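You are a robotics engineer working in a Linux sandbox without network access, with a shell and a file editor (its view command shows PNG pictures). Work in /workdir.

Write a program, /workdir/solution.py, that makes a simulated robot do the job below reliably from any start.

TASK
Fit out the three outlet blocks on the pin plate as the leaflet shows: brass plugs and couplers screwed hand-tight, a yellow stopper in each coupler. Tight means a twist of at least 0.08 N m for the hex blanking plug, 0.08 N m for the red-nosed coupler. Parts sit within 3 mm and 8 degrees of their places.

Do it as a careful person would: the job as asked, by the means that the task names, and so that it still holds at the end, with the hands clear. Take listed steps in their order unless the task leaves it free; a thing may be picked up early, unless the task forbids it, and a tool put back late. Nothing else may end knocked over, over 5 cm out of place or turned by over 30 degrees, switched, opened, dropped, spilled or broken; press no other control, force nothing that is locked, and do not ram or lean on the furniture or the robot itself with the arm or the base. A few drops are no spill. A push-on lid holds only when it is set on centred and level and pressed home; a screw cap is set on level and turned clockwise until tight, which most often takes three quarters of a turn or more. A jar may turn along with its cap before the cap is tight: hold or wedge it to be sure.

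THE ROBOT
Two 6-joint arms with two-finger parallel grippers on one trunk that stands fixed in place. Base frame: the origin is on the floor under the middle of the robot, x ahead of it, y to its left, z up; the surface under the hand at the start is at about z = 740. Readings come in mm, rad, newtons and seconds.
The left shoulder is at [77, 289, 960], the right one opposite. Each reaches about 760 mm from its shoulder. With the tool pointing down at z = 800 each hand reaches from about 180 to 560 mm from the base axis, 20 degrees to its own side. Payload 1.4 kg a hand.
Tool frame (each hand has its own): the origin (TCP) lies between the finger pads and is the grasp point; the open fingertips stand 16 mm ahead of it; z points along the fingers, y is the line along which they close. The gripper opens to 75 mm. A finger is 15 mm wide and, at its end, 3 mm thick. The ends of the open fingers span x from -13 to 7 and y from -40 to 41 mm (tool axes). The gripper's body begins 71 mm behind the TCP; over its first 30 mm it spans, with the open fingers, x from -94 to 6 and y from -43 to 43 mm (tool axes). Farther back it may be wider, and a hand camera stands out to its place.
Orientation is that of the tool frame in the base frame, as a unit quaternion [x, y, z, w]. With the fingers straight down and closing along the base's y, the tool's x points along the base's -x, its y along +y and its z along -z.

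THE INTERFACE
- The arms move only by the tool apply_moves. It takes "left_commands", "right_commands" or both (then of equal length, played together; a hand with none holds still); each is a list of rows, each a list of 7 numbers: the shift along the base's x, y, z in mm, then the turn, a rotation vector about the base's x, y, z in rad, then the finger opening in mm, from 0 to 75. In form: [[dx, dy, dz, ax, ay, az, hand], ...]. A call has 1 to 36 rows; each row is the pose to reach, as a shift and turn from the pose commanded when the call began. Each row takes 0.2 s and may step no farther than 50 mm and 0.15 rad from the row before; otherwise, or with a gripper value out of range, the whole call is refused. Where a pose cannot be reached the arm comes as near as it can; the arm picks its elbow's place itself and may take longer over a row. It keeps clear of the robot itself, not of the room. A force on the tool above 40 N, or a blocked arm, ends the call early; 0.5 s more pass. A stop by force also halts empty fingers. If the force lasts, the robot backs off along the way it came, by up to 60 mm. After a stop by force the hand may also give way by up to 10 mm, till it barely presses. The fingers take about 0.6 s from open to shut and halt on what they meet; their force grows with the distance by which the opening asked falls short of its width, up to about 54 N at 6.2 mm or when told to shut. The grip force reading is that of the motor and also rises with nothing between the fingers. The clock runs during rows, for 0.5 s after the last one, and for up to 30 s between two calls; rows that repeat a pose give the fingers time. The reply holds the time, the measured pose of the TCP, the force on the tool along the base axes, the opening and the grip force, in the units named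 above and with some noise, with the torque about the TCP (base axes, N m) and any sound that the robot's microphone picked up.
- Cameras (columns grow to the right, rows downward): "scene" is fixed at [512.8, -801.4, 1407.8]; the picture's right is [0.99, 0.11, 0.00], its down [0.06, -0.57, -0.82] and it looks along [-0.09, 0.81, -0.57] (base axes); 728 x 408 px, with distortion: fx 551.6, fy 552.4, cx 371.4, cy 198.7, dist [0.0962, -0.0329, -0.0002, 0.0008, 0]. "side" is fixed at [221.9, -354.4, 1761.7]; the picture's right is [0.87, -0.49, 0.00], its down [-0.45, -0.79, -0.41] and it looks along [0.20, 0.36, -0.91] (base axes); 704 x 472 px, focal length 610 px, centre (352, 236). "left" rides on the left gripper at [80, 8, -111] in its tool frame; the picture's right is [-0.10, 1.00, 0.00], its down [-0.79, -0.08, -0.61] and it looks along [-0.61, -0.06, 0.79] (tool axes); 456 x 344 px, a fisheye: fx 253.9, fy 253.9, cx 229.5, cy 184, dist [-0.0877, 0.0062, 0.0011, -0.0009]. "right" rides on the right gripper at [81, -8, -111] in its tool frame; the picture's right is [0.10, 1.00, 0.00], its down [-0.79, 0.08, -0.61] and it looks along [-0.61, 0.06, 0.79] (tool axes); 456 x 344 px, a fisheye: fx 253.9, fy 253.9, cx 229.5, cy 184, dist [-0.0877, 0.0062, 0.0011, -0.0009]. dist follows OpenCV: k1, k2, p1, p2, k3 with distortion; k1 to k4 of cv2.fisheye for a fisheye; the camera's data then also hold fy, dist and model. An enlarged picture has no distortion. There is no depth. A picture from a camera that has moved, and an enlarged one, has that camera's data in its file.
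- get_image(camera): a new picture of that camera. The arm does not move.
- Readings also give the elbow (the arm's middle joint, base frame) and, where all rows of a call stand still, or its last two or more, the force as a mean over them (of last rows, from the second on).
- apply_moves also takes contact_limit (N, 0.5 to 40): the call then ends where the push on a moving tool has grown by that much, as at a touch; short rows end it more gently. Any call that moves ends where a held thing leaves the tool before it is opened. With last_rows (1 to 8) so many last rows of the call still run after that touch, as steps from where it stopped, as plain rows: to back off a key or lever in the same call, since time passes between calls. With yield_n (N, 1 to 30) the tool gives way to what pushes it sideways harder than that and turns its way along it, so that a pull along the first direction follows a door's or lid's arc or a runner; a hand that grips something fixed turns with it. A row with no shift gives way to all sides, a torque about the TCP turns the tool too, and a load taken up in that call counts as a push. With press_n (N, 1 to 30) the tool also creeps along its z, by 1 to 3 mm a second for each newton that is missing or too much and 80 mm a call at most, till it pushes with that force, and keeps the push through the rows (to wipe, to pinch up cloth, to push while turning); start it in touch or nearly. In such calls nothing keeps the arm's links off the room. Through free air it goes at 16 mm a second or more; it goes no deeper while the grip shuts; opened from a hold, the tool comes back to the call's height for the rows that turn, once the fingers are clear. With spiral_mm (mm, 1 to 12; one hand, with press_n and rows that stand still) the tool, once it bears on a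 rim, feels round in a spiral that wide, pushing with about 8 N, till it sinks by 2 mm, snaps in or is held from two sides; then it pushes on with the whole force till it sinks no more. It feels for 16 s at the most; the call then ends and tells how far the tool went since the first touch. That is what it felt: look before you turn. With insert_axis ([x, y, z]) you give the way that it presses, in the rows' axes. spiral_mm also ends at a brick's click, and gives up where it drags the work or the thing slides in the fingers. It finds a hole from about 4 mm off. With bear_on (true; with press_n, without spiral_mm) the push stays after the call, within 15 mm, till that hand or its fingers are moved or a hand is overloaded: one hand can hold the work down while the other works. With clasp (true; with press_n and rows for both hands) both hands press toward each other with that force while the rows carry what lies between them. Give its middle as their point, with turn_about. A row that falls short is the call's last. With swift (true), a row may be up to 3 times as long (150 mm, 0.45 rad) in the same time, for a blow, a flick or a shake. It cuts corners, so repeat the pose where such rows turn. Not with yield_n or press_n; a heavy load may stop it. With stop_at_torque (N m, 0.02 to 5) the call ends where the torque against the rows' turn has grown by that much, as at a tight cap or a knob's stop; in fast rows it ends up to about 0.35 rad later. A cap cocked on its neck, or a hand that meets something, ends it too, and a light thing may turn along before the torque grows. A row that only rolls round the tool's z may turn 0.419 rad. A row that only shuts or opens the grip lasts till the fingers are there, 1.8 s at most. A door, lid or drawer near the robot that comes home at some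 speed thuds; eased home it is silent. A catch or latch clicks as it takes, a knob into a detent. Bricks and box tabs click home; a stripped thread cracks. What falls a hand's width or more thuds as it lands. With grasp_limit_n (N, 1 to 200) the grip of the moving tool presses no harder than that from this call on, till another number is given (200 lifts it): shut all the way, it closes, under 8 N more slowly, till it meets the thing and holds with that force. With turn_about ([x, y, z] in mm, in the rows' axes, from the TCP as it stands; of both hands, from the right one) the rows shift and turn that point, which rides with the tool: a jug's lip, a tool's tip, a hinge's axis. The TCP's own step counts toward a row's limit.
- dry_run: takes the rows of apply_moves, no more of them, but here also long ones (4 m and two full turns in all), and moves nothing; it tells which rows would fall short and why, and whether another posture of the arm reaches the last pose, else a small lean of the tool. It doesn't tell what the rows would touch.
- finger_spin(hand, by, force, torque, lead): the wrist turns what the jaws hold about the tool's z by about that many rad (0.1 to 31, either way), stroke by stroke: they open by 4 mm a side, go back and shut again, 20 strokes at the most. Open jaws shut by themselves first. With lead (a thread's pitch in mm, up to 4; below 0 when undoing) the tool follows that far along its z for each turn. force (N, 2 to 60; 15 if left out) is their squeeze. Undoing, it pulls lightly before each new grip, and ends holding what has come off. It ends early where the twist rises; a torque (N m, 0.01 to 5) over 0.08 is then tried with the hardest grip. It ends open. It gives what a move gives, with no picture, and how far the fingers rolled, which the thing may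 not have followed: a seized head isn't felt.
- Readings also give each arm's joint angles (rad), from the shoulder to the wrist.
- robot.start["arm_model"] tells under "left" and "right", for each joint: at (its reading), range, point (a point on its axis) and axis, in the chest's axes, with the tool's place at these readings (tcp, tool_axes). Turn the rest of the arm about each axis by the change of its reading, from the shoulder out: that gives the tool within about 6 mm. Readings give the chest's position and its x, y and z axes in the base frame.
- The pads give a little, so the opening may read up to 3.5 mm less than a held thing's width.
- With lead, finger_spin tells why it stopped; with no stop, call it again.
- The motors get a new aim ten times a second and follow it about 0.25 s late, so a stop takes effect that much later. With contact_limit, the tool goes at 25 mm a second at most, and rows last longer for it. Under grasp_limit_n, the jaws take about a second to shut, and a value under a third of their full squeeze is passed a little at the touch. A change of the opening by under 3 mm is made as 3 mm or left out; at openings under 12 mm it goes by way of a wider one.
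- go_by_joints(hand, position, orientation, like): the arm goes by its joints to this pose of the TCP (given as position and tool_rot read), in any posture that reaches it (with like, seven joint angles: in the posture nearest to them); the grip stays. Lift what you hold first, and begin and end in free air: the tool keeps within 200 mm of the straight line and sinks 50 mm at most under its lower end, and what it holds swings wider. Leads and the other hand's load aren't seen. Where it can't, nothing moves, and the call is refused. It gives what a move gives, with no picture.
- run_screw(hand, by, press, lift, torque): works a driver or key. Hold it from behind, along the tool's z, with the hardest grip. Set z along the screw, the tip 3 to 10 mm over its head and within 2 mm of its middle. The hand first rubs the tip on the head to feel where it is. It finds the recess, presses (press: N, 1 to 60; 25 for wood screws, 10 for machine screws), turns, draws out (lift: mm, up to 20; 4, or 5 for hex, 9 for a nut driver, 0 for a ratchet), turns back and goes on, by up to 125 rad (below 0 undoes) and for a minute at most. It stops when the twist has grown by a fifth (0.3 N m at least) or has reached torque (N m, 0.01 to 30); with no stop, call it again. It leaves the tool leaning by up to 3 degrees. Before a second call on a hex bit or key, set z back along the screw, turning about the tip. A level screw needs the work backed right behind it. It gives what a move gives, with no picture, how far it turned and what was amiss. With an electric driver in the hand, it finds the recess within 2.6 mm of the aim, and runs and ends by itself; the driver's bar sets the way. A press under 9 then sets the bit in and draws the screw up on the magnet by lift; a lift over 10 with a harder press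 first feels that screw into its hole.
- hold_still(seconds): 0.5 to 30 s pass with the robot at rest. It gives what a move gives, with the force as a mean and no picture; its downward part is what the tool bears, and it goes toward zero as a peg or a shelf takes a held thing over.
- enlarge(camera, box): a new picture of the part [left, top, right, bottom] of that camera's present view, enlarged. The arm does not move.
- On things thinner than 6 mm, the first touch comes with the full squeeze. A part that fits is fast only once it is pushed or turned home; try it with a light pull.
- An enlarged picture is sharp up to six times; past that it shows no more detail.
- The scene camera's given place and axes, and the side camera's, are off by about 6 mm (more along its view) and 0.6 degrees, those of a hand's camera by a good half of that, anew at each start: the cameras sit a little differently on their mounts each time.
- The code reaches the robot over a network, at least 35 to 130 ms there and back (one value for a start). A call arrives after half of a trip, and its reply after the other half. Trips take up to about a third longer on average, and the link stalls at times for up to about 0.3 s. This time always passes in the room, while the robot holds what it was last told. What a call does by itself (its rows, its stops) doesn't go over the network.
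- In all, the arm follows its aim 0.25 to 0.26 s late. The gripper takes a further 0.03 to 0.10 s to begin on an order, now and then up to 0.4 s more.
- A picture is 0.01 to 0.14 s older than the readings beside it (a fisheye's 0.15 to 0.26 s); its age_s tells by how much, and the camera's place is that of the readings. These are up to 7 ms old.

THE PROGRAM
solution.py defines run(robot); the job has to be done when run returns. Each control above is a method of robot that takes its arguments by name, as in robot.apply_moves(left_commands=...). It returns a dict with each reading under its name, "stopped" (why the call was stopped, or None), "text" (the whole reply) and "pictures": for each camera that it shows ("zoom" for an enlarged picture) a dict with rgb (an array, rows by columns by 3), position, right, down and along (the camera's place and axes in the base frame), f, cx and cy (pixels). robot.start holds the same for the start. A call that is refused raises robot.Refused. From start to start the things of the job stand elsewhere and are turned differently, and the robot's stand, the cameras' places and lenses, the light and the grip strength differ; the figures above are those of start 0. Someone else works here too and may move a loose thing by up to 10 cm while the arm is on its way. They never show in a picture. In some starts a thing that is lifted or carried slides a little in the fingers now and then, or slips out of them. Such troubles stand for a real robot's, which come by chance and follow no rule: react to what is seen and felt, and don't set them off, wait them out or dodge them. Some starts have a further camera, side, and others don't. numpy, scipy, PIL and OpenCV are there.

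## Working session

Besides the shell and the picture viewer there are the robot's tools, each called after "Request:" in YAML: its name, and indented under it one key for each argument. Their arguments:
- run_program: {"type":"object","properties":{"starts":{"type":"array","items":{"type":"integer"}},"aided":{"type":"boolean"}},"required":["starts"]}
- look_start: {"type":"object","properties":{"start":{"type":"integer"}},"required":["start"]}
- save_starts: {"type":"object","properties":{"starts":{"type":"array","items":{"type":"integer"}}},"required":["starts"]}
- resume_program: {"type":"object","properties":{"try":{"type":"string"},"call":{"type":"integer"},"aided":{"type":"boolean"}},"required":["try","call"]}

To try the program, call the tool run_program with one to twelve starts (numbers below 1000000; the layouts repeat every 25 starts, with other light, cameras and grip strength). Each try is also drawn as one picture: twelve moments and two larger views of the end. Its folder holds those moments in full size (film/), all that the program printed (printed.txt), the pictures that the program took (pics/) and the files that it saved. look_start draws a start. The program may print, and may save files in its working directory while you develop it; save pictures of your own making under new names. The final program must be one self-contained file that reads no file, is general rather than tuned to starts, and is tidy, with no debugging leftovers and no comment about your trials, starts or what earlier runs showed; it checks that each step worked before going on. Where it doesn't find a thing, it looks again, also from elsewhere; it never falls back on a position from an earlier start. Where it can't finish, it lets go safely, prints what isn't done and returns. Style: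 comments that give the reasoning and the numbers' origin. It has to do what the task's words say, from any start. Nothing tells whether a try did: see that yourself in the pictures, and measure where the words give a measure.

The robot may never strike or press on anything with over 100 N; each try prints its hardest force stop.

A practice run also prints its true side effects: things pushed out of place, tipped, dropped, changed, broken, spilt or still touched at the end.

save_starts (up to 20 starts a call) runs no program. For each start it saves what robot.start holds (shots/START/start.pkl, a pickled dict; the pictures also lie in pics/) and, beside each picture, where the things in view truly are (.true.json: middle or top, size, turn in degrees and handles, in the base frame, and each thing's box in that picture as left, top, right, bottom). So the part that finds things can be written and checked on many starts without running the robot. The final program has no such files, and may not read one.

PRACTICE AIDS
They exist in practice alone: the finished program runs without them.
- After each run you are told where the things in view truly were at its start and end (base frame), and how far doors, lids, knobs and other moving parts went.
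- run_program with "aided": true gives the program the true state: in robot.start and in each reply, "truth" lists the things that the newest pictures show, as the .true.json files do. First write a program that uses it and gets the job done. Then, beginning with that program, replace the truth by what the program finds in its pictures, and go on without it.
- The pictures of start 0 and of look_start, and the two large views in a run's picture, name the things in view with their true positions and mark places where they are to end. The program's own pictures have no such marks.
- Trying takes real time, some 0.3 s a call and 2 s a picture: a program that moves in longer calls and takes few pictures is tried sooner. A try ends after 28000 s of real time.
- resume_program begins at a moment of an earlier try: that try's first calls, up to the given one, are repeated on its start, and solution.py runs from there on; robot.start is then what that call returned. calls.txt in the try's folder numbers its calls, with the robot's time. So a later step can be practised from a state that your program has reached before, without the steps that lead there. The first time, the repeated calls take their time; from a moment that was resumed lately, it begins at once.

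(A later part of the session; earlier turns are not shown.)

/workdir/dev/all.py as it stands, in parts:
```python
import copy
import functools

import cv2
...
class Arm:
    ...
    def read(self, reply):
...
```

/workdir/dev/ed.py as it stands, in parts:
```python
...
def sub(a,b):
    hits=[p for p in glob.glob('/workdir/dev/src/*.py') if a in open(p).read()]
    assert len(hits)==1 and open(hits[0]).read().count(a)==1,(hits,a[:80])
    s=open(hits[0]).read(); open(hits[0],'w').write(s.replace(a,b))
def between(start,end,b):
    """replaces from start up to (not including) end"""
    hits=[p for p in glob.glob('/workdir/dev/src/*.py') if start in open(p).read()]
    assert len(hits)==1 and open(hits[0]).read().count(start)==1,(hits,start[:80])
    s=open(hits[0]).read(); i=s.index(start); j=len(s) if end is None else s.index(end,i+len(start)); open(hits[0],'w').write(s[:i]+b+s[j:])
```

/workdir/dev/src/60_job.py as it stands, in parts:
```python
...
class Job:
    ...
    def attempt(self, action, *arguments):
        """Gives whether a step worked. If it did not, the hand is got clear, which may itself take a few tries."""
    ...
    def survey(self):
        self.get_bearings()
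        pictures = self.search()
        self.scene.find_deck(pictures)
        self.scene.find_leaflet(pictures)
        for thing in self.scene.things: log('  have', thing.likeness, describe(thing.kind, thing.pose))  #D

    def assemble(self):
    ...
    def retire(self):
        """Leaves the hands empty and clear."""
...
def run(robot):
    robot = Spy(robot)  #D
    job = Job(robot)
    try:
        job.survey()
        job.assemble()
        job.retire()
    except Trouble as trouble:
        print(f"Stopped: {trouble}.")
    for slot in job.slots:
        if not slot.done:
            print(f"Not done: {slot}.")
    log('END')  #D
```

```bash
cd /workdir && cat dev/src/35_shapes.py dev/src/37_finding.py | grep -v '#D$'
```

```text
# ---------------------------------------------------------------- the kinds of things
# A thing's frame has its origin in the middle of the underside and z up as it is fitted. The sizes were measured in
# enlarged pictures.

RED_STEP = np.array([-0.1, 1.0, 0.8])  # in shade, from the red plastic to wood, green, metal or the dark fingers


class Turned:
    """A turned part. Rows of `profile` hold a height, a radius and the tint from there on, from the bottom's middle
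    to the top's; `flats` (height from, height to, width) mills a hexagon on it.

    `tint` is the colour that gives it away, `anchor` the height of that, and `sure` the likeness (see `likeness`) that
    tells it from other things. It is gripped at the height `pinch` with `squeeze` N and weighs `weight` N. Let go at a
    tilt of up to `steady`, about half of that at which it tips over, it settles.
    """

    def __init__(self, name, profile, tint, anchor, sure, pinch, squeeze, weight, steady, flats=(0, 0, 0)):
        self.name, self.tint, self.anchor, self.sure, self.flats = name, tint, anchor * Z, sure, flats
        self.pinch, self.squeeze, self.weight, self.steady = pinch * Z, squeeze, weight, steady
        heights, radii, tints = np.array(profile, float).T
        self.length, self.radius = heights.max(), radii.max()
        self.width, self.centre = flats[2] or 2 * self.radius, self.length / 2 * Z
        self.size = np.hypot(self.length / 2, self.radius)
        self.core = np.linspace(self.radius, self.length - self.radius, 5)[:, None] * Z
        self.section = np.zeros((int(10 * self.length) + 21, int(10 * self.radius) + 11), np.uint8)  # 0.1 mm a pixel
        cv2.fillPoly(self.section, [np.round(10 * np.c_[radii, heights + 1]).astype(np.int32)], 1)
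        self.section = cv2.erode(self.section, np.ones((5, 5), np.uint8))

        angles = round_about(48)
        mesh = np.minimum(radii[:, None], self.milled(heights[:, None], angles))[..., None] * ring(angles)
        mesh += heights[:, None, None] * Z
        around, up = np.roll(mesh, -1, 1) - mesh, np.diff(mesh, axis=0)
        normals = unit(np.cross(around[:-1] + around[1:], up))
        tints = np.broadcast_to(tints[:-1, None, None], normals.shape)
        # Every edge of the mesh: a point, its direction, and the normals, tints and inward ways of its two faces.
        rings = [mesh[1:-1] + around[1:-1] / 2, unit(around[1:-1]), normals[:-1], normals[1:],
                 tints[:-1], tints[1:], -unit(up[:-1]), unit(up[1:])]
        rows, marks = [np.concatenate(rings, -1).reshape(-1, 24)], []
        for i, span in enumerate(distance(up[:, 0])):
            count = int(span / 1.2) if heights[i] != heights[i + 1] else 0
            for share in (np.arange(count) + 0.5) / max(count, 1):
                rows.append(np.concatenate([mesh[i] + share * up[i], unit(up[i]), np.roll(normals[i], 1, 0), normals[i],
                                            tints[i], tints[i], -unit(np.roll(around[i], 1, 0)), unit(around[i])], -1))
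            count = round(span / 3.5)
            for share in (np.arange(count) + 0.5) / max(count, 1):
                marks.append(np.concatenate([mesh[i] + share * up[i], normals[i], tints[i, :, :1]], -1)[1::3])
        self.mesh = np.concatenate(rows).reshape(-1, 8, 3).transpose(1, 0, 2)
        self.skin = np.concatenate(marks)
        self.hull = np.concatenate([mesh[1:-1, ::4].reshape(-1, 3), self.skin[:, :3]])

    def milled(self, heights, angles):
        low, high, width = self.flats
        return np.where((low < heights) & (heights <= high), width / 2 / np.cos(wrap(angles, np.pi / 3)), np.inf)

    def hides(self, points, eye):
        ray = points[:, None] + unit(eye - points)[:, None] * np.geomspace(0.5, 30, 12)[:, None]
        radii, heights = distance(ray[..., :2]), ray[..., 2]
        solid = sample(self.section, 10 * np.stack([radii, heights + 1], -1), cv2.INTER_NEAREST, cv2.BORDER_CONSTANT)
        return ((solid > 0) & (radii < self.milled(heights, heading(ray)) - 0.2)).any(1)

    def outline(self, eye):
        points, along, normal_a, normal_b, tint_a, tint_b, into_a, into_b = self.mesh
        a, b = (normal_a * (eye - points)).sum(1) > 0, (normal_b * (eye - points)).sum(1) > 0
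        red_a, red_b = tint_a[:, 0] == RED, tint_b[:, 0] == RED
        # A bend shows as a change of light or of what is mirrored, but hardly on the dark red plastic.
        bend = ~red_a & ~red_b & ((normal_a * normal_b).sum(1) < 0.85)
        shown = np.flatnonzero((a != b) | (a & b & (bend | (tint_a[:, 0] != tint_b[:, 0]))))
        shown = shown[~self.hides(points[shown], eye)]
        from_a = (a & ~(b & red_b))[shown, None]
        return np.c_[points[shown], along[shown], -np.where(from_a, into_a[shown], into_b[shown]),
                     np.where(from_a, red_a[shown, None], red_b[shown, None]) * RED_STEP]

    def marks(self, eye):
        """Points of the surface that show from `eye`, and their tints."""
        facing = (self.skin[:, 3:6] * unit(eye - self.skin[:, :3])).sum(1)
        skin = self.skin[facing > np.where(self.skin[:, 6] == BLUE, 0.75, 0.25)]  # at a slant the thread's glint hides the blue
        skin = skin[~self.hides(skin[:, :3], eye)]
        return skin[:, :3], skin[:, 6].astype(int)

    def above(self, height):
        """The same part as it shows when all up to a height is hidden."""
        part = copy.copy(self)
        part.mesh, part.skin = self.mesh[:, self.mesh[0, :, 2] > height], self.skin[self.skin[:, 2] > height]
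        return part

    def postures(self, count):
        """The turns in which it can rest: upright, on its head, and lying in `count` directions."""
        standing = rot(np.arange(0, 60, 15 if self.flats[2] else 60)[:, None] * DEG * Z)
        return [*standing, *(standing @ rot(np.pi * X)), *(rot(round_about(count)[:, None] * Z) @ rot(np.pi / 2 * Y))]


PLUG = Turned("plug", [(0, 0, BRASS), (0, 6.65, BRASS), (1.1, 8.17, BRASS), (3.1, 8.17, BLUE), (7, 8.17, BRASS),
                       (10.4, 8.17, BRASS), (10.41, 9.25, BRASS), (11.3, 11, BRASS), (21, 11, BRASS), (22, 9.25, BRASS),
                       (22, 0, BRASS)], flats=(10.4, 22, 19),
              tint=BRASS, anchor=12, sure=0.23, pinch=18, squeeze=25, weight=0.4, steady=15 * DEG)
COUPLER = Turned("coupler", [(24, 0, STEEL), (24, 3.5, STEEL), (0, 3.5, STEEL), (0, 7.4, STEEL), (1, 7.88, STEEL),
                             (9.3, 7.88, STEEL), (10.1, 9.27, STEEL), (20.2, 9.27, STEEL), (21.5, 8.63, STEEL),
                             (24.3, 8.63, STEEL), (24.3, 9.93, STEEL), (46.9, 9.93, RED), (49, 9.85, RED), (50.2, 9.07, RED),
                             (50.2, 6.25, RED), (46.9, 5.9, STEEL), (26, 5.9, STEEL), (26, 0, STEEL)],
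                 tint=RED, anchor=49, sure=0.25, pinch=36, squeeze=60, weight=0.6, steady=4 * DEG)
STOPPER = Turned("stopper", [(0, 0, YELLOW), (0, 4.9, YELLOW), (0.55, 5.5, YELLOW), (8, 5.5, YELLOW), (8, 9, YELLOW),
                             (18, 9, YELLOW), (19, 8, YELLOW), (19, 0, YELLOW)],
                 tint=YELLOW, anchor=13, sure=0.42, pinch=16.5, squeeze=20, weight=0.0, steady=10 * DEG)


class Block:
    """An outlet block: its inlet points to -x."""

    HALF, HEIGHT = np.array([38.5, 25.64]), 26.0
    PORTS = np.array([[-20.1, 0, HEIGHT], [20.1, 0, HEIGHT]])
    HOLES = lattice([-31.75, 31.75], [-19.08, 19.08], [HEIGHT])
    name, tint, width, length, radius, size = "block", BLUE, 2 * HALF[1], HEIGHT, HALF[1], 56
    sure, squeeze, weight, steady = 0.45, 60, 2.6, 3 * DEG
    core = lattice(np.arange(-42, 20, 10), [0], [13])
    anchor, centre, pinch = np.array([-61.0, 0, 16]), np.array([-12.0, 0, 13]), np.array([-3.0, 0, 11])

    def __init__(self):
        self.collar = ring(round_about(16)) @ rot(np.pi / 2 * Y).T
        self.hull = np.concatenate([lattice(np.linspace(-1, 1, 9), np.linspace(-1, 1, 7), [0, 1]) * [*self.HALF, self.HEIGHT],
                                    *(11 * self.collar + [x, 0, 13] for x in (-50, -62.5))])

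    def outline(self, eye):
        """The chamfers mirror one thing or another, so only the holes' far sides and the far edges are used."""
        (x, y), top = self.HALF, self.HEIGHT
        rows = [circle_edges(hole, 2.5, 16, METAL - HOLLOW) for hole in self.HOLES]
        for port in self.PORTS:
            bore = circle_edges(port - 1.1 * Z, 7.77, 40, METAL - HOLLOW)
            rows.append(bore[bore[:, 6:9] @ unit(eye - port) < 0.6])
        box = slab_edges((-x, x, -y, y), top - 0.5, top - 0.5, eye, 2, np.zeros(3))
        rows.append(box[((eye - box[:, :3]) * box[:, 6:9]).sum(1) < -3])
        return np.concatenate(rows)

    def marks(self, eye):
        collar = 10 * self.collar[self.collar @ unit(eye - self.anchor) > 0.1] + [-61, 0, 13]
        top = lattice([-22, 0, 22], [-18, 18], [self.HEIGHT])
        return np.r_[collar, top], np.r_[[BLUE] * len(collar), [STEEL] * len(top)].astype(int)

    def above(self, _):
        return self

    def postures(self, count):
        return list(rot(round_about(count)[:, None] * Z))


def grown(kind, by):
    return kind.hull + by * unit(kind.hull - kind.centre)


BLOCK = Block()
KINDS = (BLOCK, PLUG, COUPLER, STOPPER)  # in the leaflet's order


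# ---------------------------------------------------------------- finding things

COARSE, FINE = 1.5, 3.0  # pixels per mm at which things are sought and judged
TINT_WEIGHTS = np.array([0.10, 0.10, 0.15, 0.15, 0.15])


def template(patch, kind, T):
    """What a thing at T should show in a patch: for each point its cue (see `cues`), its pixel and its weight."""
    seen_from = inv(patch.eye) @ T
    eye = inv(seen_from)[:3, 3]
    pixels, normals = across(patch, moved_edges(seen_from, kind.outline(eye)))
    ways = np.round(heading(normals) * WAYS / np.pi).astype(int) % WAYS
    points, tints = kind.marks(eye)
    marks = patch.pixels(apply(seen_from, points))
    edge_weights, mark_weights = patch.sees(pixels), patch.sees(marks)
    edge_weights = edge_weights / max(edge_weights.sum(), 0.6 * len(pixels))
    mark_weights = mark_weights * (TINT_WEIGHTS / np.maximum(np.bincount(tints, mark_weights, 5), 5))[tints]
    return np.r_[ways, WAYS + tints], np.r_[pixels, marks], np.r_[edge_weights, mark_weights].astype(np.float32)


def cues(patch, slack):
    """Maps of edges and tints. A tint that is missing counts against a thing."""
    tints = [cv2.GaussianBlur(cv2.dilate(tint, None, iterations=slack), (0, 0), 0.7) for tint in patch.tints()]
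    return np.concatenate([patch.streaks(slack), 2 * np.array(tints) - 1 - (np.arange(5) <= BRASS)[:, None, None]], dtype=np.float32)


def slide(picture, kind, guesses, reach):
    """Slides the template of each guessed pose over the picture by up to `reach` mm. Gives (score, pose), best first."""
    centres = np.array([apply(T, kind.centre) for T in guesses])
    patch = picture.facing(centres.mean(0), distance(centres, centres.mean(0)).max() + kind.size + reach + 4, COARSE)
    steps = int(reach * COARSE)
    windows = np.lib.stride_tricks.sliding_window_view(cues(patch, 1), (2 * steps + 1,) * 2, (1, 2))
    results = []
    for T, centre in zip(guesses, centres):
        cue, pixels, weights = template(patch, kind, T)
        u, v = np.clip(np.round(pixels).astype(int) - steps, 0, windows.shape[1] - 1).T
        scores = np.tensordot(weights, windows[cue, v, u], 1)
        shift = np.array(np.unravel_index(scores.argmax(), scores.shape)[::-1]) - steps
        results.append((scores.max(), shifted(T, patch.eye[:3, :2] @ shift / patch.scale(centre))))
    return sorted(results, key=lambda result: -result[0])


def likeness(picture, kind, T):
    """How well a thing at T explains the picture."""
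    patch = picture.facing(apply(T, kind.centre), kind.size + 3, FINE)
    cue, pixels, weights = template(patch, kind, T)
    u, v = np.clip(np.round(pixels).astype(int), 0, patch.size - 1).T
    return float(weights @ cues(patch, 1)[cue, v, u])


def refine(picture, kind, T, shifts, turns):
    """Fits the edges of a thing near T. It may shift by about these vectors and turn by these about its centre."""
    shifts, turns = np.array(shifts) @ T[:3, :3], np.array(turns) @ T[:3, :3]
    freedom = np.r_[np.c_[shifts, 0 * shifts], np.c_[np.cross(kind.centre, turns), turns]].T
    patch = picture.facing(apply(T, kind.centre), kind.size + 8, 4)
    return Fit([patch], kind.outline, T, freedom, (6, 4, 3, 3)).pose


def track(picture, kind, T, reach, turns):
    """The best template within `reach` mm of T and about three times these turns from it."""
    for share in (2, 1):
        vectors = share * lattice(*[(0, -1, 1)] * len(turns)) @ np.array(turns)
        T = slide(picture, kind, [turned(T, vector, apply(T, kind.centre)) for vector in vectors], reach)[0][1]
        reach = 3
    return T


def settle(kind, T, sight):
    """Moves a thing along the line of sight, which is where a picture leaves it in doubt, till it rests on the bench."""
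    slides = np.arange(-24, 24, 0.4)
    points = apply(T, kind.hull) + slides[:, None, None] * sight
    gaps = (points[..., 2] - ground(points, 3.5)).min(1)
    return shifted(T, slides[(gaps ** 2 + (slides / 4) ** 2).argmin()] * sight)


def downhill(kind, T):
    """The way down a step of the bench that a long thing at T may lean over, else zero."""
    ways = ring(round_about(16))
    heights = ground(apply(T, kind.centre) + 0.8 * kind.size * ways)
    return unit((heights.mean() - heights) @ ways) * (np.ptp(heights) > 4 and kind.size > max(20, kind.length * abs(T[2, 2])))


def suspicion(picture, kind, T):
    """The likeness that is asked on top of a thing at T: the stripe looks like a stopper, a hole in the rack like a plug
    on its head, and a small part seldom leans."""
    anchor = apply(T, kind.anchor)
    return (0.1 * (kind is STOPPER and within(picture.at_height(picture.project(anchor), PLATE_TOP), STRIPE, -2))
            + 0.13 * (kind is PLUG and T[2, 2] < -0.7 and by_hole(anchor, 4))
            + 0.05 * (kind.size < 20 and 0.1 < abs(T[2, 2]) < 0.99))


def follow_up(picture, kind, T, reach):
    """The likeness and the pose of a thing that rests on the bench within `reach` mm of T, and turned much like it."""
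    sight = unit(apply(T, kind.centre) - picture.eye[:3, 3])
    leaning = bool(0.1 < abs(T[2, 2]) < 0.99)  # then at any angle; else it is level
    tilt = 0.06 if leaning else 0.025
    T = track(picture, kind, T, reach, [1.2 / kind.size * Z] + leaning * [0.05 * unit(np.cross(Z, T[:3, 2]))])
    T = settle(kind, refine(picture, kind, T, [X, Y, Z, 8 * sight], [tilt * X, tilt * Y, 0.1 * Z]), sight)
    T = refine(picture, kind, T, [X, Y, Z], [tilt * X / 2, tilt * Y / 2, 0.05 * Z])
    return likeness(picture, kind, T) - suspicion(picture, kind, T), T


def follow_in(picture, kind, T):
    """The likeness and the pose of a thing that stands on the upright through T, a little higher or lower."""
    sight = unit(apply(T, kind.centre) - picture.eye[:3, 3])
    found = refine(picture, kind, track(picture, kind, T, 6, [1.2 / kind.size * Z]), [X, Y, Z], [0.02 * X, 0.02 * Y, 0.1 * Z])
    off = apply(found, kind.centre) - apply(T, kind.centre)
    return likeness(picture, kind, found), shifted(found, -sight * (off[:2] @ sight[:2]) / (sight[:2] @ sight[:2]))


def likely_poses(picture, kind, pixel):
    """The poses in which a thing can rest with its anchor showing at a pixel."""
    point = picture.at_height(pixel, BOARD_TOP + 10)

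    def resting(R, level=ground(point)):
        return placed(R, kind.anchor, picture.at_height(pixel, level - ((kind.hull - kind.anchor) @ R[2]).min()))

    for R in kind.postures(12 * round(kind.size / 8)):
        yield resting(R)
        down = downhill(kind, resting(R))
        if down.any():  # it may lean over the step, or jut out over it
            yield from (resting(rot(np.cross(Z, down) * tilt) @ R) for tilt in (15 * DEG, 29 * DEG))
            level = ground(apply(resting(R, BOARD_TOP), kind.centre), -4)
            if level > ground(point):
                yield resting(R, level)
    if kind.size < 20 and by_hole(point, 6):
        for tilt, way in lattice([30, 60, 120, 150], round_about(16)):  # a small part may have tumbled into the hole
            yield resting(rot(way * Z) @ rot(tilt * DEG * Y), BOARD_TOP + 1)


def identify(picture, kind, pixel):
    """The likeness and the pose of the best thing of this kind whose anchor shows near a pixel."""
    tried, results = [], []
    for score, T in (ranking := slide(picture, kind, list(likely_poses(picture, kind, pixel)), 11)):
        posture = np.r_[T[:3, :3].ravel(), apply(T, kind.centre)[2] / 25]
        if len(tried) < 6 and score > ranking[0][0] - 0.15 and all(distance(posture, other) > 0.3 for other in tried):
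            tried.append(posture)
            results.append(follow_up(picture, kind, T, 4))
    return max(results, key=lambda result: result[0])


def peaks(strength, least):
    """The pixels of a map's summits, the highest first."""
    v, u = np.nonzero((strength == cv2.dilate(strength, np.ones((15, 15)))) & (strength > least))
    return np.c_[u, v][np.argsort(-strength[v, u])]


def recognise(picture, kind, point, known):
    """The likeness and the pose of the best thing of this kind that has some part near a point, besides `known` ones."""
    pixel = picture.project(point)
    if kind is not PLUG:  # whose brass is the colour of wood
        patch = picture.facing(point, kind.size + 12, FINE)
        for thing in known:
            if thing.kind is kind and distance(thing.centre, point) < 200:
                patch.hide(apply(inv(patch.eye) @ thing.pose, grown(kind, 3)))
        tinted = cv2.GaussianBlur(patch.tints()[kind.tint] * patch.clear, (0, 0), 4 * FINE)
        if tinted.max() < 0.04:
            return -1, pose(p=point)
        pixel = picture.project(patch.at_height(peaks(tinted, 0)[0], point[2]))
    return identify(picture, kind, pixel)
```

```bash
cd /workdir && cp -r dev/src dev/src_039 && cat dev/ed.py && cat dev/src/20_pictures.py | grep -v '#D$'
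```

```text
import glob
def sub(a,b):
    hits=[p for p in glob.glob('/workdir/dev/src/*.py') if a in open(p).read()]
    assert len(hits)==1 and open(hits[0]).read().count(a)==1,(hits,a[:80])
    s=open(hits[0]).read(); open(hits[0],'w').write(s.replace(a,b))
def between(start,end,b):
    """replaces from start up to (not including) end"""
    hits=[p for p in glob.glob('/workdir/dev/src/*.py') if start in open(p).read()]
    assert len(hits)==1 and open(hits[0]).read().count(start)==1,(hits,start[:80])
    s=open(hits[0]).read(); i=s.index(start); j=len(s) if end is None else s.index(end,i+len(start)); open(hits[0],'w').write(s[:i]+b+s[j:])


# ---------------------------------------------------------------- pictures and edge fitting
# Colours are handled as logarithms: the step between two materials is then the same under any exposure or cast.

STEEL, BRASS, RED, BLUE, YELLOW = range(5)
WAYS = 12  # of edges, over half a turn


def shade(rgb):
    return np.log(np.asarray(rgb, np.float32) + 8)


class Picture:
    """One picture of a hand camera, with the camera's pose `eye` in the frame in which things are sought."""

    RIM = 0.89  # the fisheye's image circle, in focal lengths

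    def __init__(self, data, eye):
        self.rgb = np.ascontiguousarray(data["rgb"], np.uint8)
        self.size = np.array(self.rgb.shape[1::-1])
        self.focal = np.array([data["f"], data.get("fy", data["f"])], float)
        self.centre = np.array([data["cx"], data["cy"]]) - 0.5  # given from a pixel's corner, used from its middle
        self.warp = np.r_[data["dist"][3::-1], 1] if data.get("model") == "fisheye" else None
        self.eye = eye
        self.shades = shade(cv2.GaussianBlur(self.rgb.astype(np.float32), (0, 0), 0.6))
        self.clear = np.ones(self.rgb.shape[:2], np.uint8)
        self.clear[[0, 1, -2, -1]] = self.clear[:, [0, 1, -2, -1]] = 0
        if self.warp is not None:
            self.clear[distance(self.grid(), self.centre) > self.RIM * self.focal[0]] = 0

    def pixels(self, points):
        """Where points, given in the camera's frame, show."""
        if self.warp is None:
            return points[..., :2] / np.maximum(points[..., 2:], 1e-2) * self.focal + self.centre
        aside = np.hypot(points[..., 0], points[..., 1]) + 1e-9
        angle = np.minimum(np.arctan2(aside, points[..., 2]), 1.5)
        return points[..., :2] * (angle * np.polyval(self.warp, angle ** 2) / aside)[..., None] * self.focal + self.centre

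    def project(self, points):
        return self.pixels((points - self.eye[:3, 3]) @ self.eye[:3, :3])

    def rays(self, pixels):
        flat = (np.asarray(pixels, float) - self.centre) / self.focal
        if self.warp is not None:
            angle = bent = np.linalg.norm(flat, axis=-1, keepdims=True) + 1e-9
            for _ in range(8):
                angle = bent / np.polyval(self.warp, angle ** 2)
            flat = flat * np.tan(angle) / bent
        return unit(np.concatenate([flat, np.ones_like(flat[..., :1])], -1)) @ self.eye[:3, :3].T

    def at_height(self, pixels, z):
        rays = self.rays(pixels)
        return self.eye[:3, 3] + rays * (z - self.eye[2, 3]) / np.minimum(rays[..., 2:], -1e-3)

    def scale(self, point):
        """Pixels per mm at a point."""
        return self.focal[0] / np.linalg.norm(point - self.eye[:3, 3])

    def hide(self, points):
        """Leaves out what the convex body with these points (camera's frame) covers."""
        pixels = np.clip(self.pixels(points[points[:, 2] > 5]), -3000, 3000).astype(np.int32)
        if len(pixels):
            cv2.fillConvexPoly(self.clear, cv2.convexHull(pixels), 0)

    def grid(self):
        return np.indices(self.clear.shape)[::-1].transpose(1, 2, 0)

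    def sees(self, pixels):
        return sample(self.clear, pixels, cv2.INTER_NEAREST, cv2.BORDER_CONSTANT) > 0

    def facing(self, point, radius, scale):
        """The surroundings of a point, redrawn at `scale` pixels per mm as if the camera looked straight at it."""
        sight = apply(inv(self.eye), point)
        turn = rot(unit(np.cross(Z, sight)) * np.arccos(unit(sight)[2]))
        half, focal = int(radius * scale), scale * distance(sight)
        v, u = np.indices((2 * half + 1, 2 * half + 1)) - half
        pixels = self.pixels(np.stack([u, v, np.full(u.shape, focal)], -1) @ turn.T)
        blur = 0.4 * self.focal[0] / focal
        rgb = sample(cv2.GaussianBlur(self.rgb, (0, 0), blur) if blur > 0.5 else self.rgb, pixels)
        patch = Picture({"rgb": rgb, "f": focal, "cx": half + 0.5, "cy": half + 0.5}, self.eye @ pose(turn))
        patch.clear &= self.sees(pixels)
        return patch

    def tints(self):
        """How much each pixel looks like steel, brass, red, blue and yellow.

        Wood, the nearest background, has 0.2 to 0.4 more red than green and 0.35 to 0.6 more green than blue.
        """
        redder, yellower = (self.shades[..., i] - self.shades[..., i + 1] for i in (0, 1))
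        warmth = redder + yellower
        red = ramp(redder - 0.5 * np.maximum(yellower, 0), 0.3, 0.6)
        blue = ramp(-warmth, 0.25, 0.6)
        yellow = ramp(yellower - 2 * np.maximum(redder - 0.3, 0), 0.8, 1.2)
        return np.array([ramp(warmth, 0.65, 0.3) * (1 - blue), ramp(warmth, 0.25, 0.5) * (1 - red) * (1 - 0.7 * yellow),
                         red, blue, yellow])

    def gradients(self):
        """The products xx, xy and yy of the shades' slopes."""
        dx, dy = (cv2.Sobel(self.shades, cv2.CV_32F, *order, scale=1 / 8) for order in ((1, 0), (0, 1)))
        return np.array([dx * dx, dx * dy, dy * dy]).sum(3) * cv2.erode(self.clear, None)

    def jumble(self, blur):
        """How strong the edges round each pixel are in their weakest direction: the grain of wood has but one."""
        xx, xy, yy = (cv2.GaussianBlur(product, (0, 0), blur) for product in self.gradients())
        return np.sqrt(np.maximum((xx + yy) / 2 - np.hypot((xx - yy) / 2, xy), 0))

    def streaks(self, slack):
        """How much an edge runs within `slack` pixels of each pixel, for each of the WAYS, less the mean over all ways:
        a jumble of edges then counts no more than none."""
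        xx, xy, yy = self.gradients()
        strength = ramp(np.sqrt(xx + yy), 0.02, 0.10)
        maps = []
        for c, s, _ in ring(round_about(WAYS) / 2).astype(np.float32):
            aligned = (c * c * xx + 2 * c * s * xy + s * s * yy) / (xx + yy + 1e-9)
            maps.append(cv2.GaussianBlur(cv2.dilate(strength * aligned ** 8, None, iterations=slack), (0, 0), 0.7))
        return np.array(maps) - np.mean(maps, 0)


def sample(image, pixels, method=cv2.INTER_LINEAR, border=cv2.BORDER_REPLICATE):
    flat = np.clip(pixels, -1e4, 1e4).astype(np.float32).reshape(-1, 2)
    padded = np.concatenate([flat, np.zeros((1024 - len(flat) % 1024, 2), np.float32)]).reshape(-1, 1024, 2)
    values = cv2.remap(image, padded, None, method, borderMode=border)
    return values.reshape(-1, *image.shape[2:])[:len(flat)].reshape(pixels.shape[:-1] + image.shape[2:])


# A model's edges are rows of: a point, the edge's direction, a direction that points outwards, and the step in
# shade from inside to outside. A step of zero stands for any step, as round a shiny thing.

def edges(points, along, outwards, colour_step=(0, 0, 0)):
    return np.concatenate(np.broadcast_arrays(np.atleast_2d(points), along, outwards, colour_step), -1).astype(float)


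def line_edges(a, b, outwards, spacing, colour_step=(0, 0, 0)):
    a, b = np.asarray(a, float), np.asarray(b, float)
    count = max(2, int(np.linalg.norm(b - a) / spacing))
    return edges(a + (b - a) * (np.arange(count)[:, None] + 0.5) / count, unit(b - a), outwards, colour_step)


def circle_edges(centre, radius, count, colour_step=(0, 0, 0)):
    outwards = ring(round_about(count))
    return edges(centre + radius * outwards, np.cross(Z, outwards), outwards, colour_step)


def moved_edges(T, rows):
    R = T[:3, :3].T
    return np.c_[apply(T, rows[:, :3]), rows[:, 3:6] @ R, rows[:, 6:9] @ R, rows[:, 9:]]


def across(picture, rows):
    """The pixels of edges given in the camera's frame, and their outward normals in the picture."""
    pixels = picture.pixels(rows[..., :3])
    along = picture.pixels(rows[..., :3] + 0.1 * rows[..., 3:6]) - pixels
    outwards = picture.pixels(rows[..., :3] + 0.1 * rows[..., 6:9]) - pixels
    normals = unit(along[..., ::-1] * [1, -1])
    return pixels, normals * np.where((normals * outwards).sum(-1, keepdims=True) < 0, -1, 1)


# Shadows change brightness alone, so it counts for a quarter of a change in hue.
HUE = np.eye(3, dtype=np.float32) - 0.25
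SHINY_STEP = 0.10  # the weakest step round a metal part that is well above the grain of wood and camera


def find_edges(picture, pixels, normals, colour_steps, reach):
    """Seeks each edge up to `reach` pixels along its normal. Gives which were found and how far off."""
    offsets = np.arange(-reach - 2, reach + 2.1, 0.5)
    lines = pixels[:, None] + offsets[:, None] * normals[:, None]
    shades = sample(picture.shades, lines)
    change = shades[:, 6:] - shades[:, :-6]
    wanted = colour_steps @ HUE
    size = np.linalg.norm(wanted, axis=1, keepdims=True)
    alike = ((change @ HUE) * unit(wanted)[:, None]).sum(2)
    coloured = np.minimum(alike / (size + 1e-6), 1.5) * (alike > 0.7 * np.linalg.norm(change @ HUE, axis=2))
    shiny = np.sqrt(np.linalg.norm(change, axis=2) / SHINY_STEP) * 0.22
    strength = np.where(size > 0, coloured, shiny) * picture.sees(lines[:, 3:-3])
    best = (strength * (1 - 0.3 * (offsets[3:-3] / reach) ** 2)).argmax(1)
    row = np.arange(len(best))
    found = (strength[row, best] > 0.22) & (best > 1) & (best < strength.shape[1] - 2)
    # The fine place is the centre of the slope in plain intensity; in the logarithm it lies to the dark side.
    near = np.clip(best[:, None] + np.arange(-1, 8), 0, len(offsets) - 1)
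    values = np.exp(shades[row[:, None], near])
    rise = values[:, -2:].mean(1) - values[:, :2].mean(1)
    weights = np.maximum((np.diff(values, axis=1) * rise[:, None]).sum(2), 0) ** 2 + 1e-9
    return found, ((offsets[near[:, :-1]] + 0.25) * weights).sum(1) / weights.sum(1)


class Fit:
    """Lays a model's edges on the pictures.

    `outline(eye)` gives the edges that show from a point in the model's frame. The model starts at the pose `guess`;
    the columns of `freedom` are the motions (see `step`) open to it, each of one standard deviation. `reaches` are
    the search widths in pixels, from coarse to fine. The result is `pose`, its `spread` (a covariance), and the `count`
    and `share` of the edges in view that lie on one in the picture.
    """

    def __init__(self, pictures, outline, guess, freedom, reaches, noise=0.5):
        u = np.zeros(freedom.shape[1])
        for reach in reaches:
            self.pose = guess @ step(freedom @ u)
            matches, in_view = [], 0
            for picture in pictures:
                seen_from = inv(picture.eye) @ self.pose
                rows = outline(inv(seen_from)[:3, 3])
                pixels, normals = across(picture, moved_edges(seen_from, rows))
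                visible = picture.sees(pixels) & (apply(seen_from, rows[:, :3])[:, 2] > 20)
                rows, pixels, normals = rows[visible], pixels[visible], normals[visible]
                found, offsets = find_edges(picture, pixels, normals, rows[:, 9:], reach)
                matches.append((picture, inv(picture.eye) @ guess, rows[found, :3],
                                (pixels + offsets[:, None] * normals)[found], normals[found]))
                in_view += len(rows)

            def misses(u):
                motion = step(freedom @ u)
                return np.concatenate([((picture.pixels(apply(T @ motion, points)) - targets) * normals).sum(1)
                                       for picture, T, points, targets, normals in matches])

            miss, J = slopes(misses, u, np.full(len(u), 1e-3))
            sigma, change = max(noise, (reach - 1.5) / 3), np.zeros(len(u))
            for width in (2 * sigma, 1.4 * sigma, sigma, sigma, sigma, sigma):
                weights = 1 / (1 + ((miss + J @ change) / width) ** 2) ** 2 / width ** 2
                information = J.T @ (J * weights[:, None]) + np.eye(len(u))
                change = -np.linalg.solve(information, J.T @ (weights * miss) + u)
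            u, miss = u + change, miss + J @ change
        self.pose = guess @ step(freedom @ u)
        self.spread = freedom @ np.linalg.solve(information, freedom.T)
        self.surprise = np.linalg.norm(u)
        self.count = int((np.abs(miss) < 2 * noise).sum())
        self.share = self.count / max(in_view, 1)
```

```bash
cd /workdir && grep -n 'surprise' dev/src/* | cut -c1-140; cat > /tmp/e.py <<'E'
exec(open('/workdir/dev/ed.py').read())
sub('''import copy
import functools
''','''"""Fits out three outlet blocks in the leaflet's order: blocks between the pins, plugs, couplers, stoppers.

The arms' readings are centimetres off and the parts fit only within a millimetre or two, so all is done by the hand
cameras. Each arm locates itself by the board. The things are found by their shapes, measured again in the fingers,
felt into their holes, and at last looked at from the side. After a step that fails, the hand is got clear and the
work goes on from what is then seen.
"""

import copy
import functools
''')
sub('''        self.surprise = np.linalg.norm(u)
''','''        self.surprise = np.linalg.norm(u)  #D
''')
between('''    try:
        job.survey()''','''    for slot in job.slots:
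        if not slot.done:''','''    if any(job.attempt(job.survey) for _ in range(3)):
        job.assemble()
    job.retire()
''')
E
python3 /tmp/e.py && python3 dev/build.py && tail -22 dev/src/60_job.py
```

```text
dev/src/20_pictures.py:226:        self.surprise = np.linalg.norm(u)
dev/src/40_arm.py:155:        log('      locate', self.hand, good, fit.count, fit.share, 'surprise', fit.surprise, 'moved', apply(self.tool,
                slot.done = False
                self.fill(slot)

    def retire(self):
        """Leaves the hands empty and clear."""
        for _ in range(4):
            if self.arm.cargo:
                self.attempt(lambda: self.put_down(self.plan(self.arm.cargo).release(self.arm, may_fit=False)[0]))
            elif self.attempt(self.travel, self.arm, self.parked(self.arm)):
                return


def run(robot):
    robot = Spy(robot)  #D
    job = Job(robot)
    if any(job.attempt(job.survey) for _ in range(3)):
        job.assemble()
    job.retire()
    for slot in job.slots:
        if not slot.done:
            print(f"Not done: {slot}.")
    log('END')  #D
```

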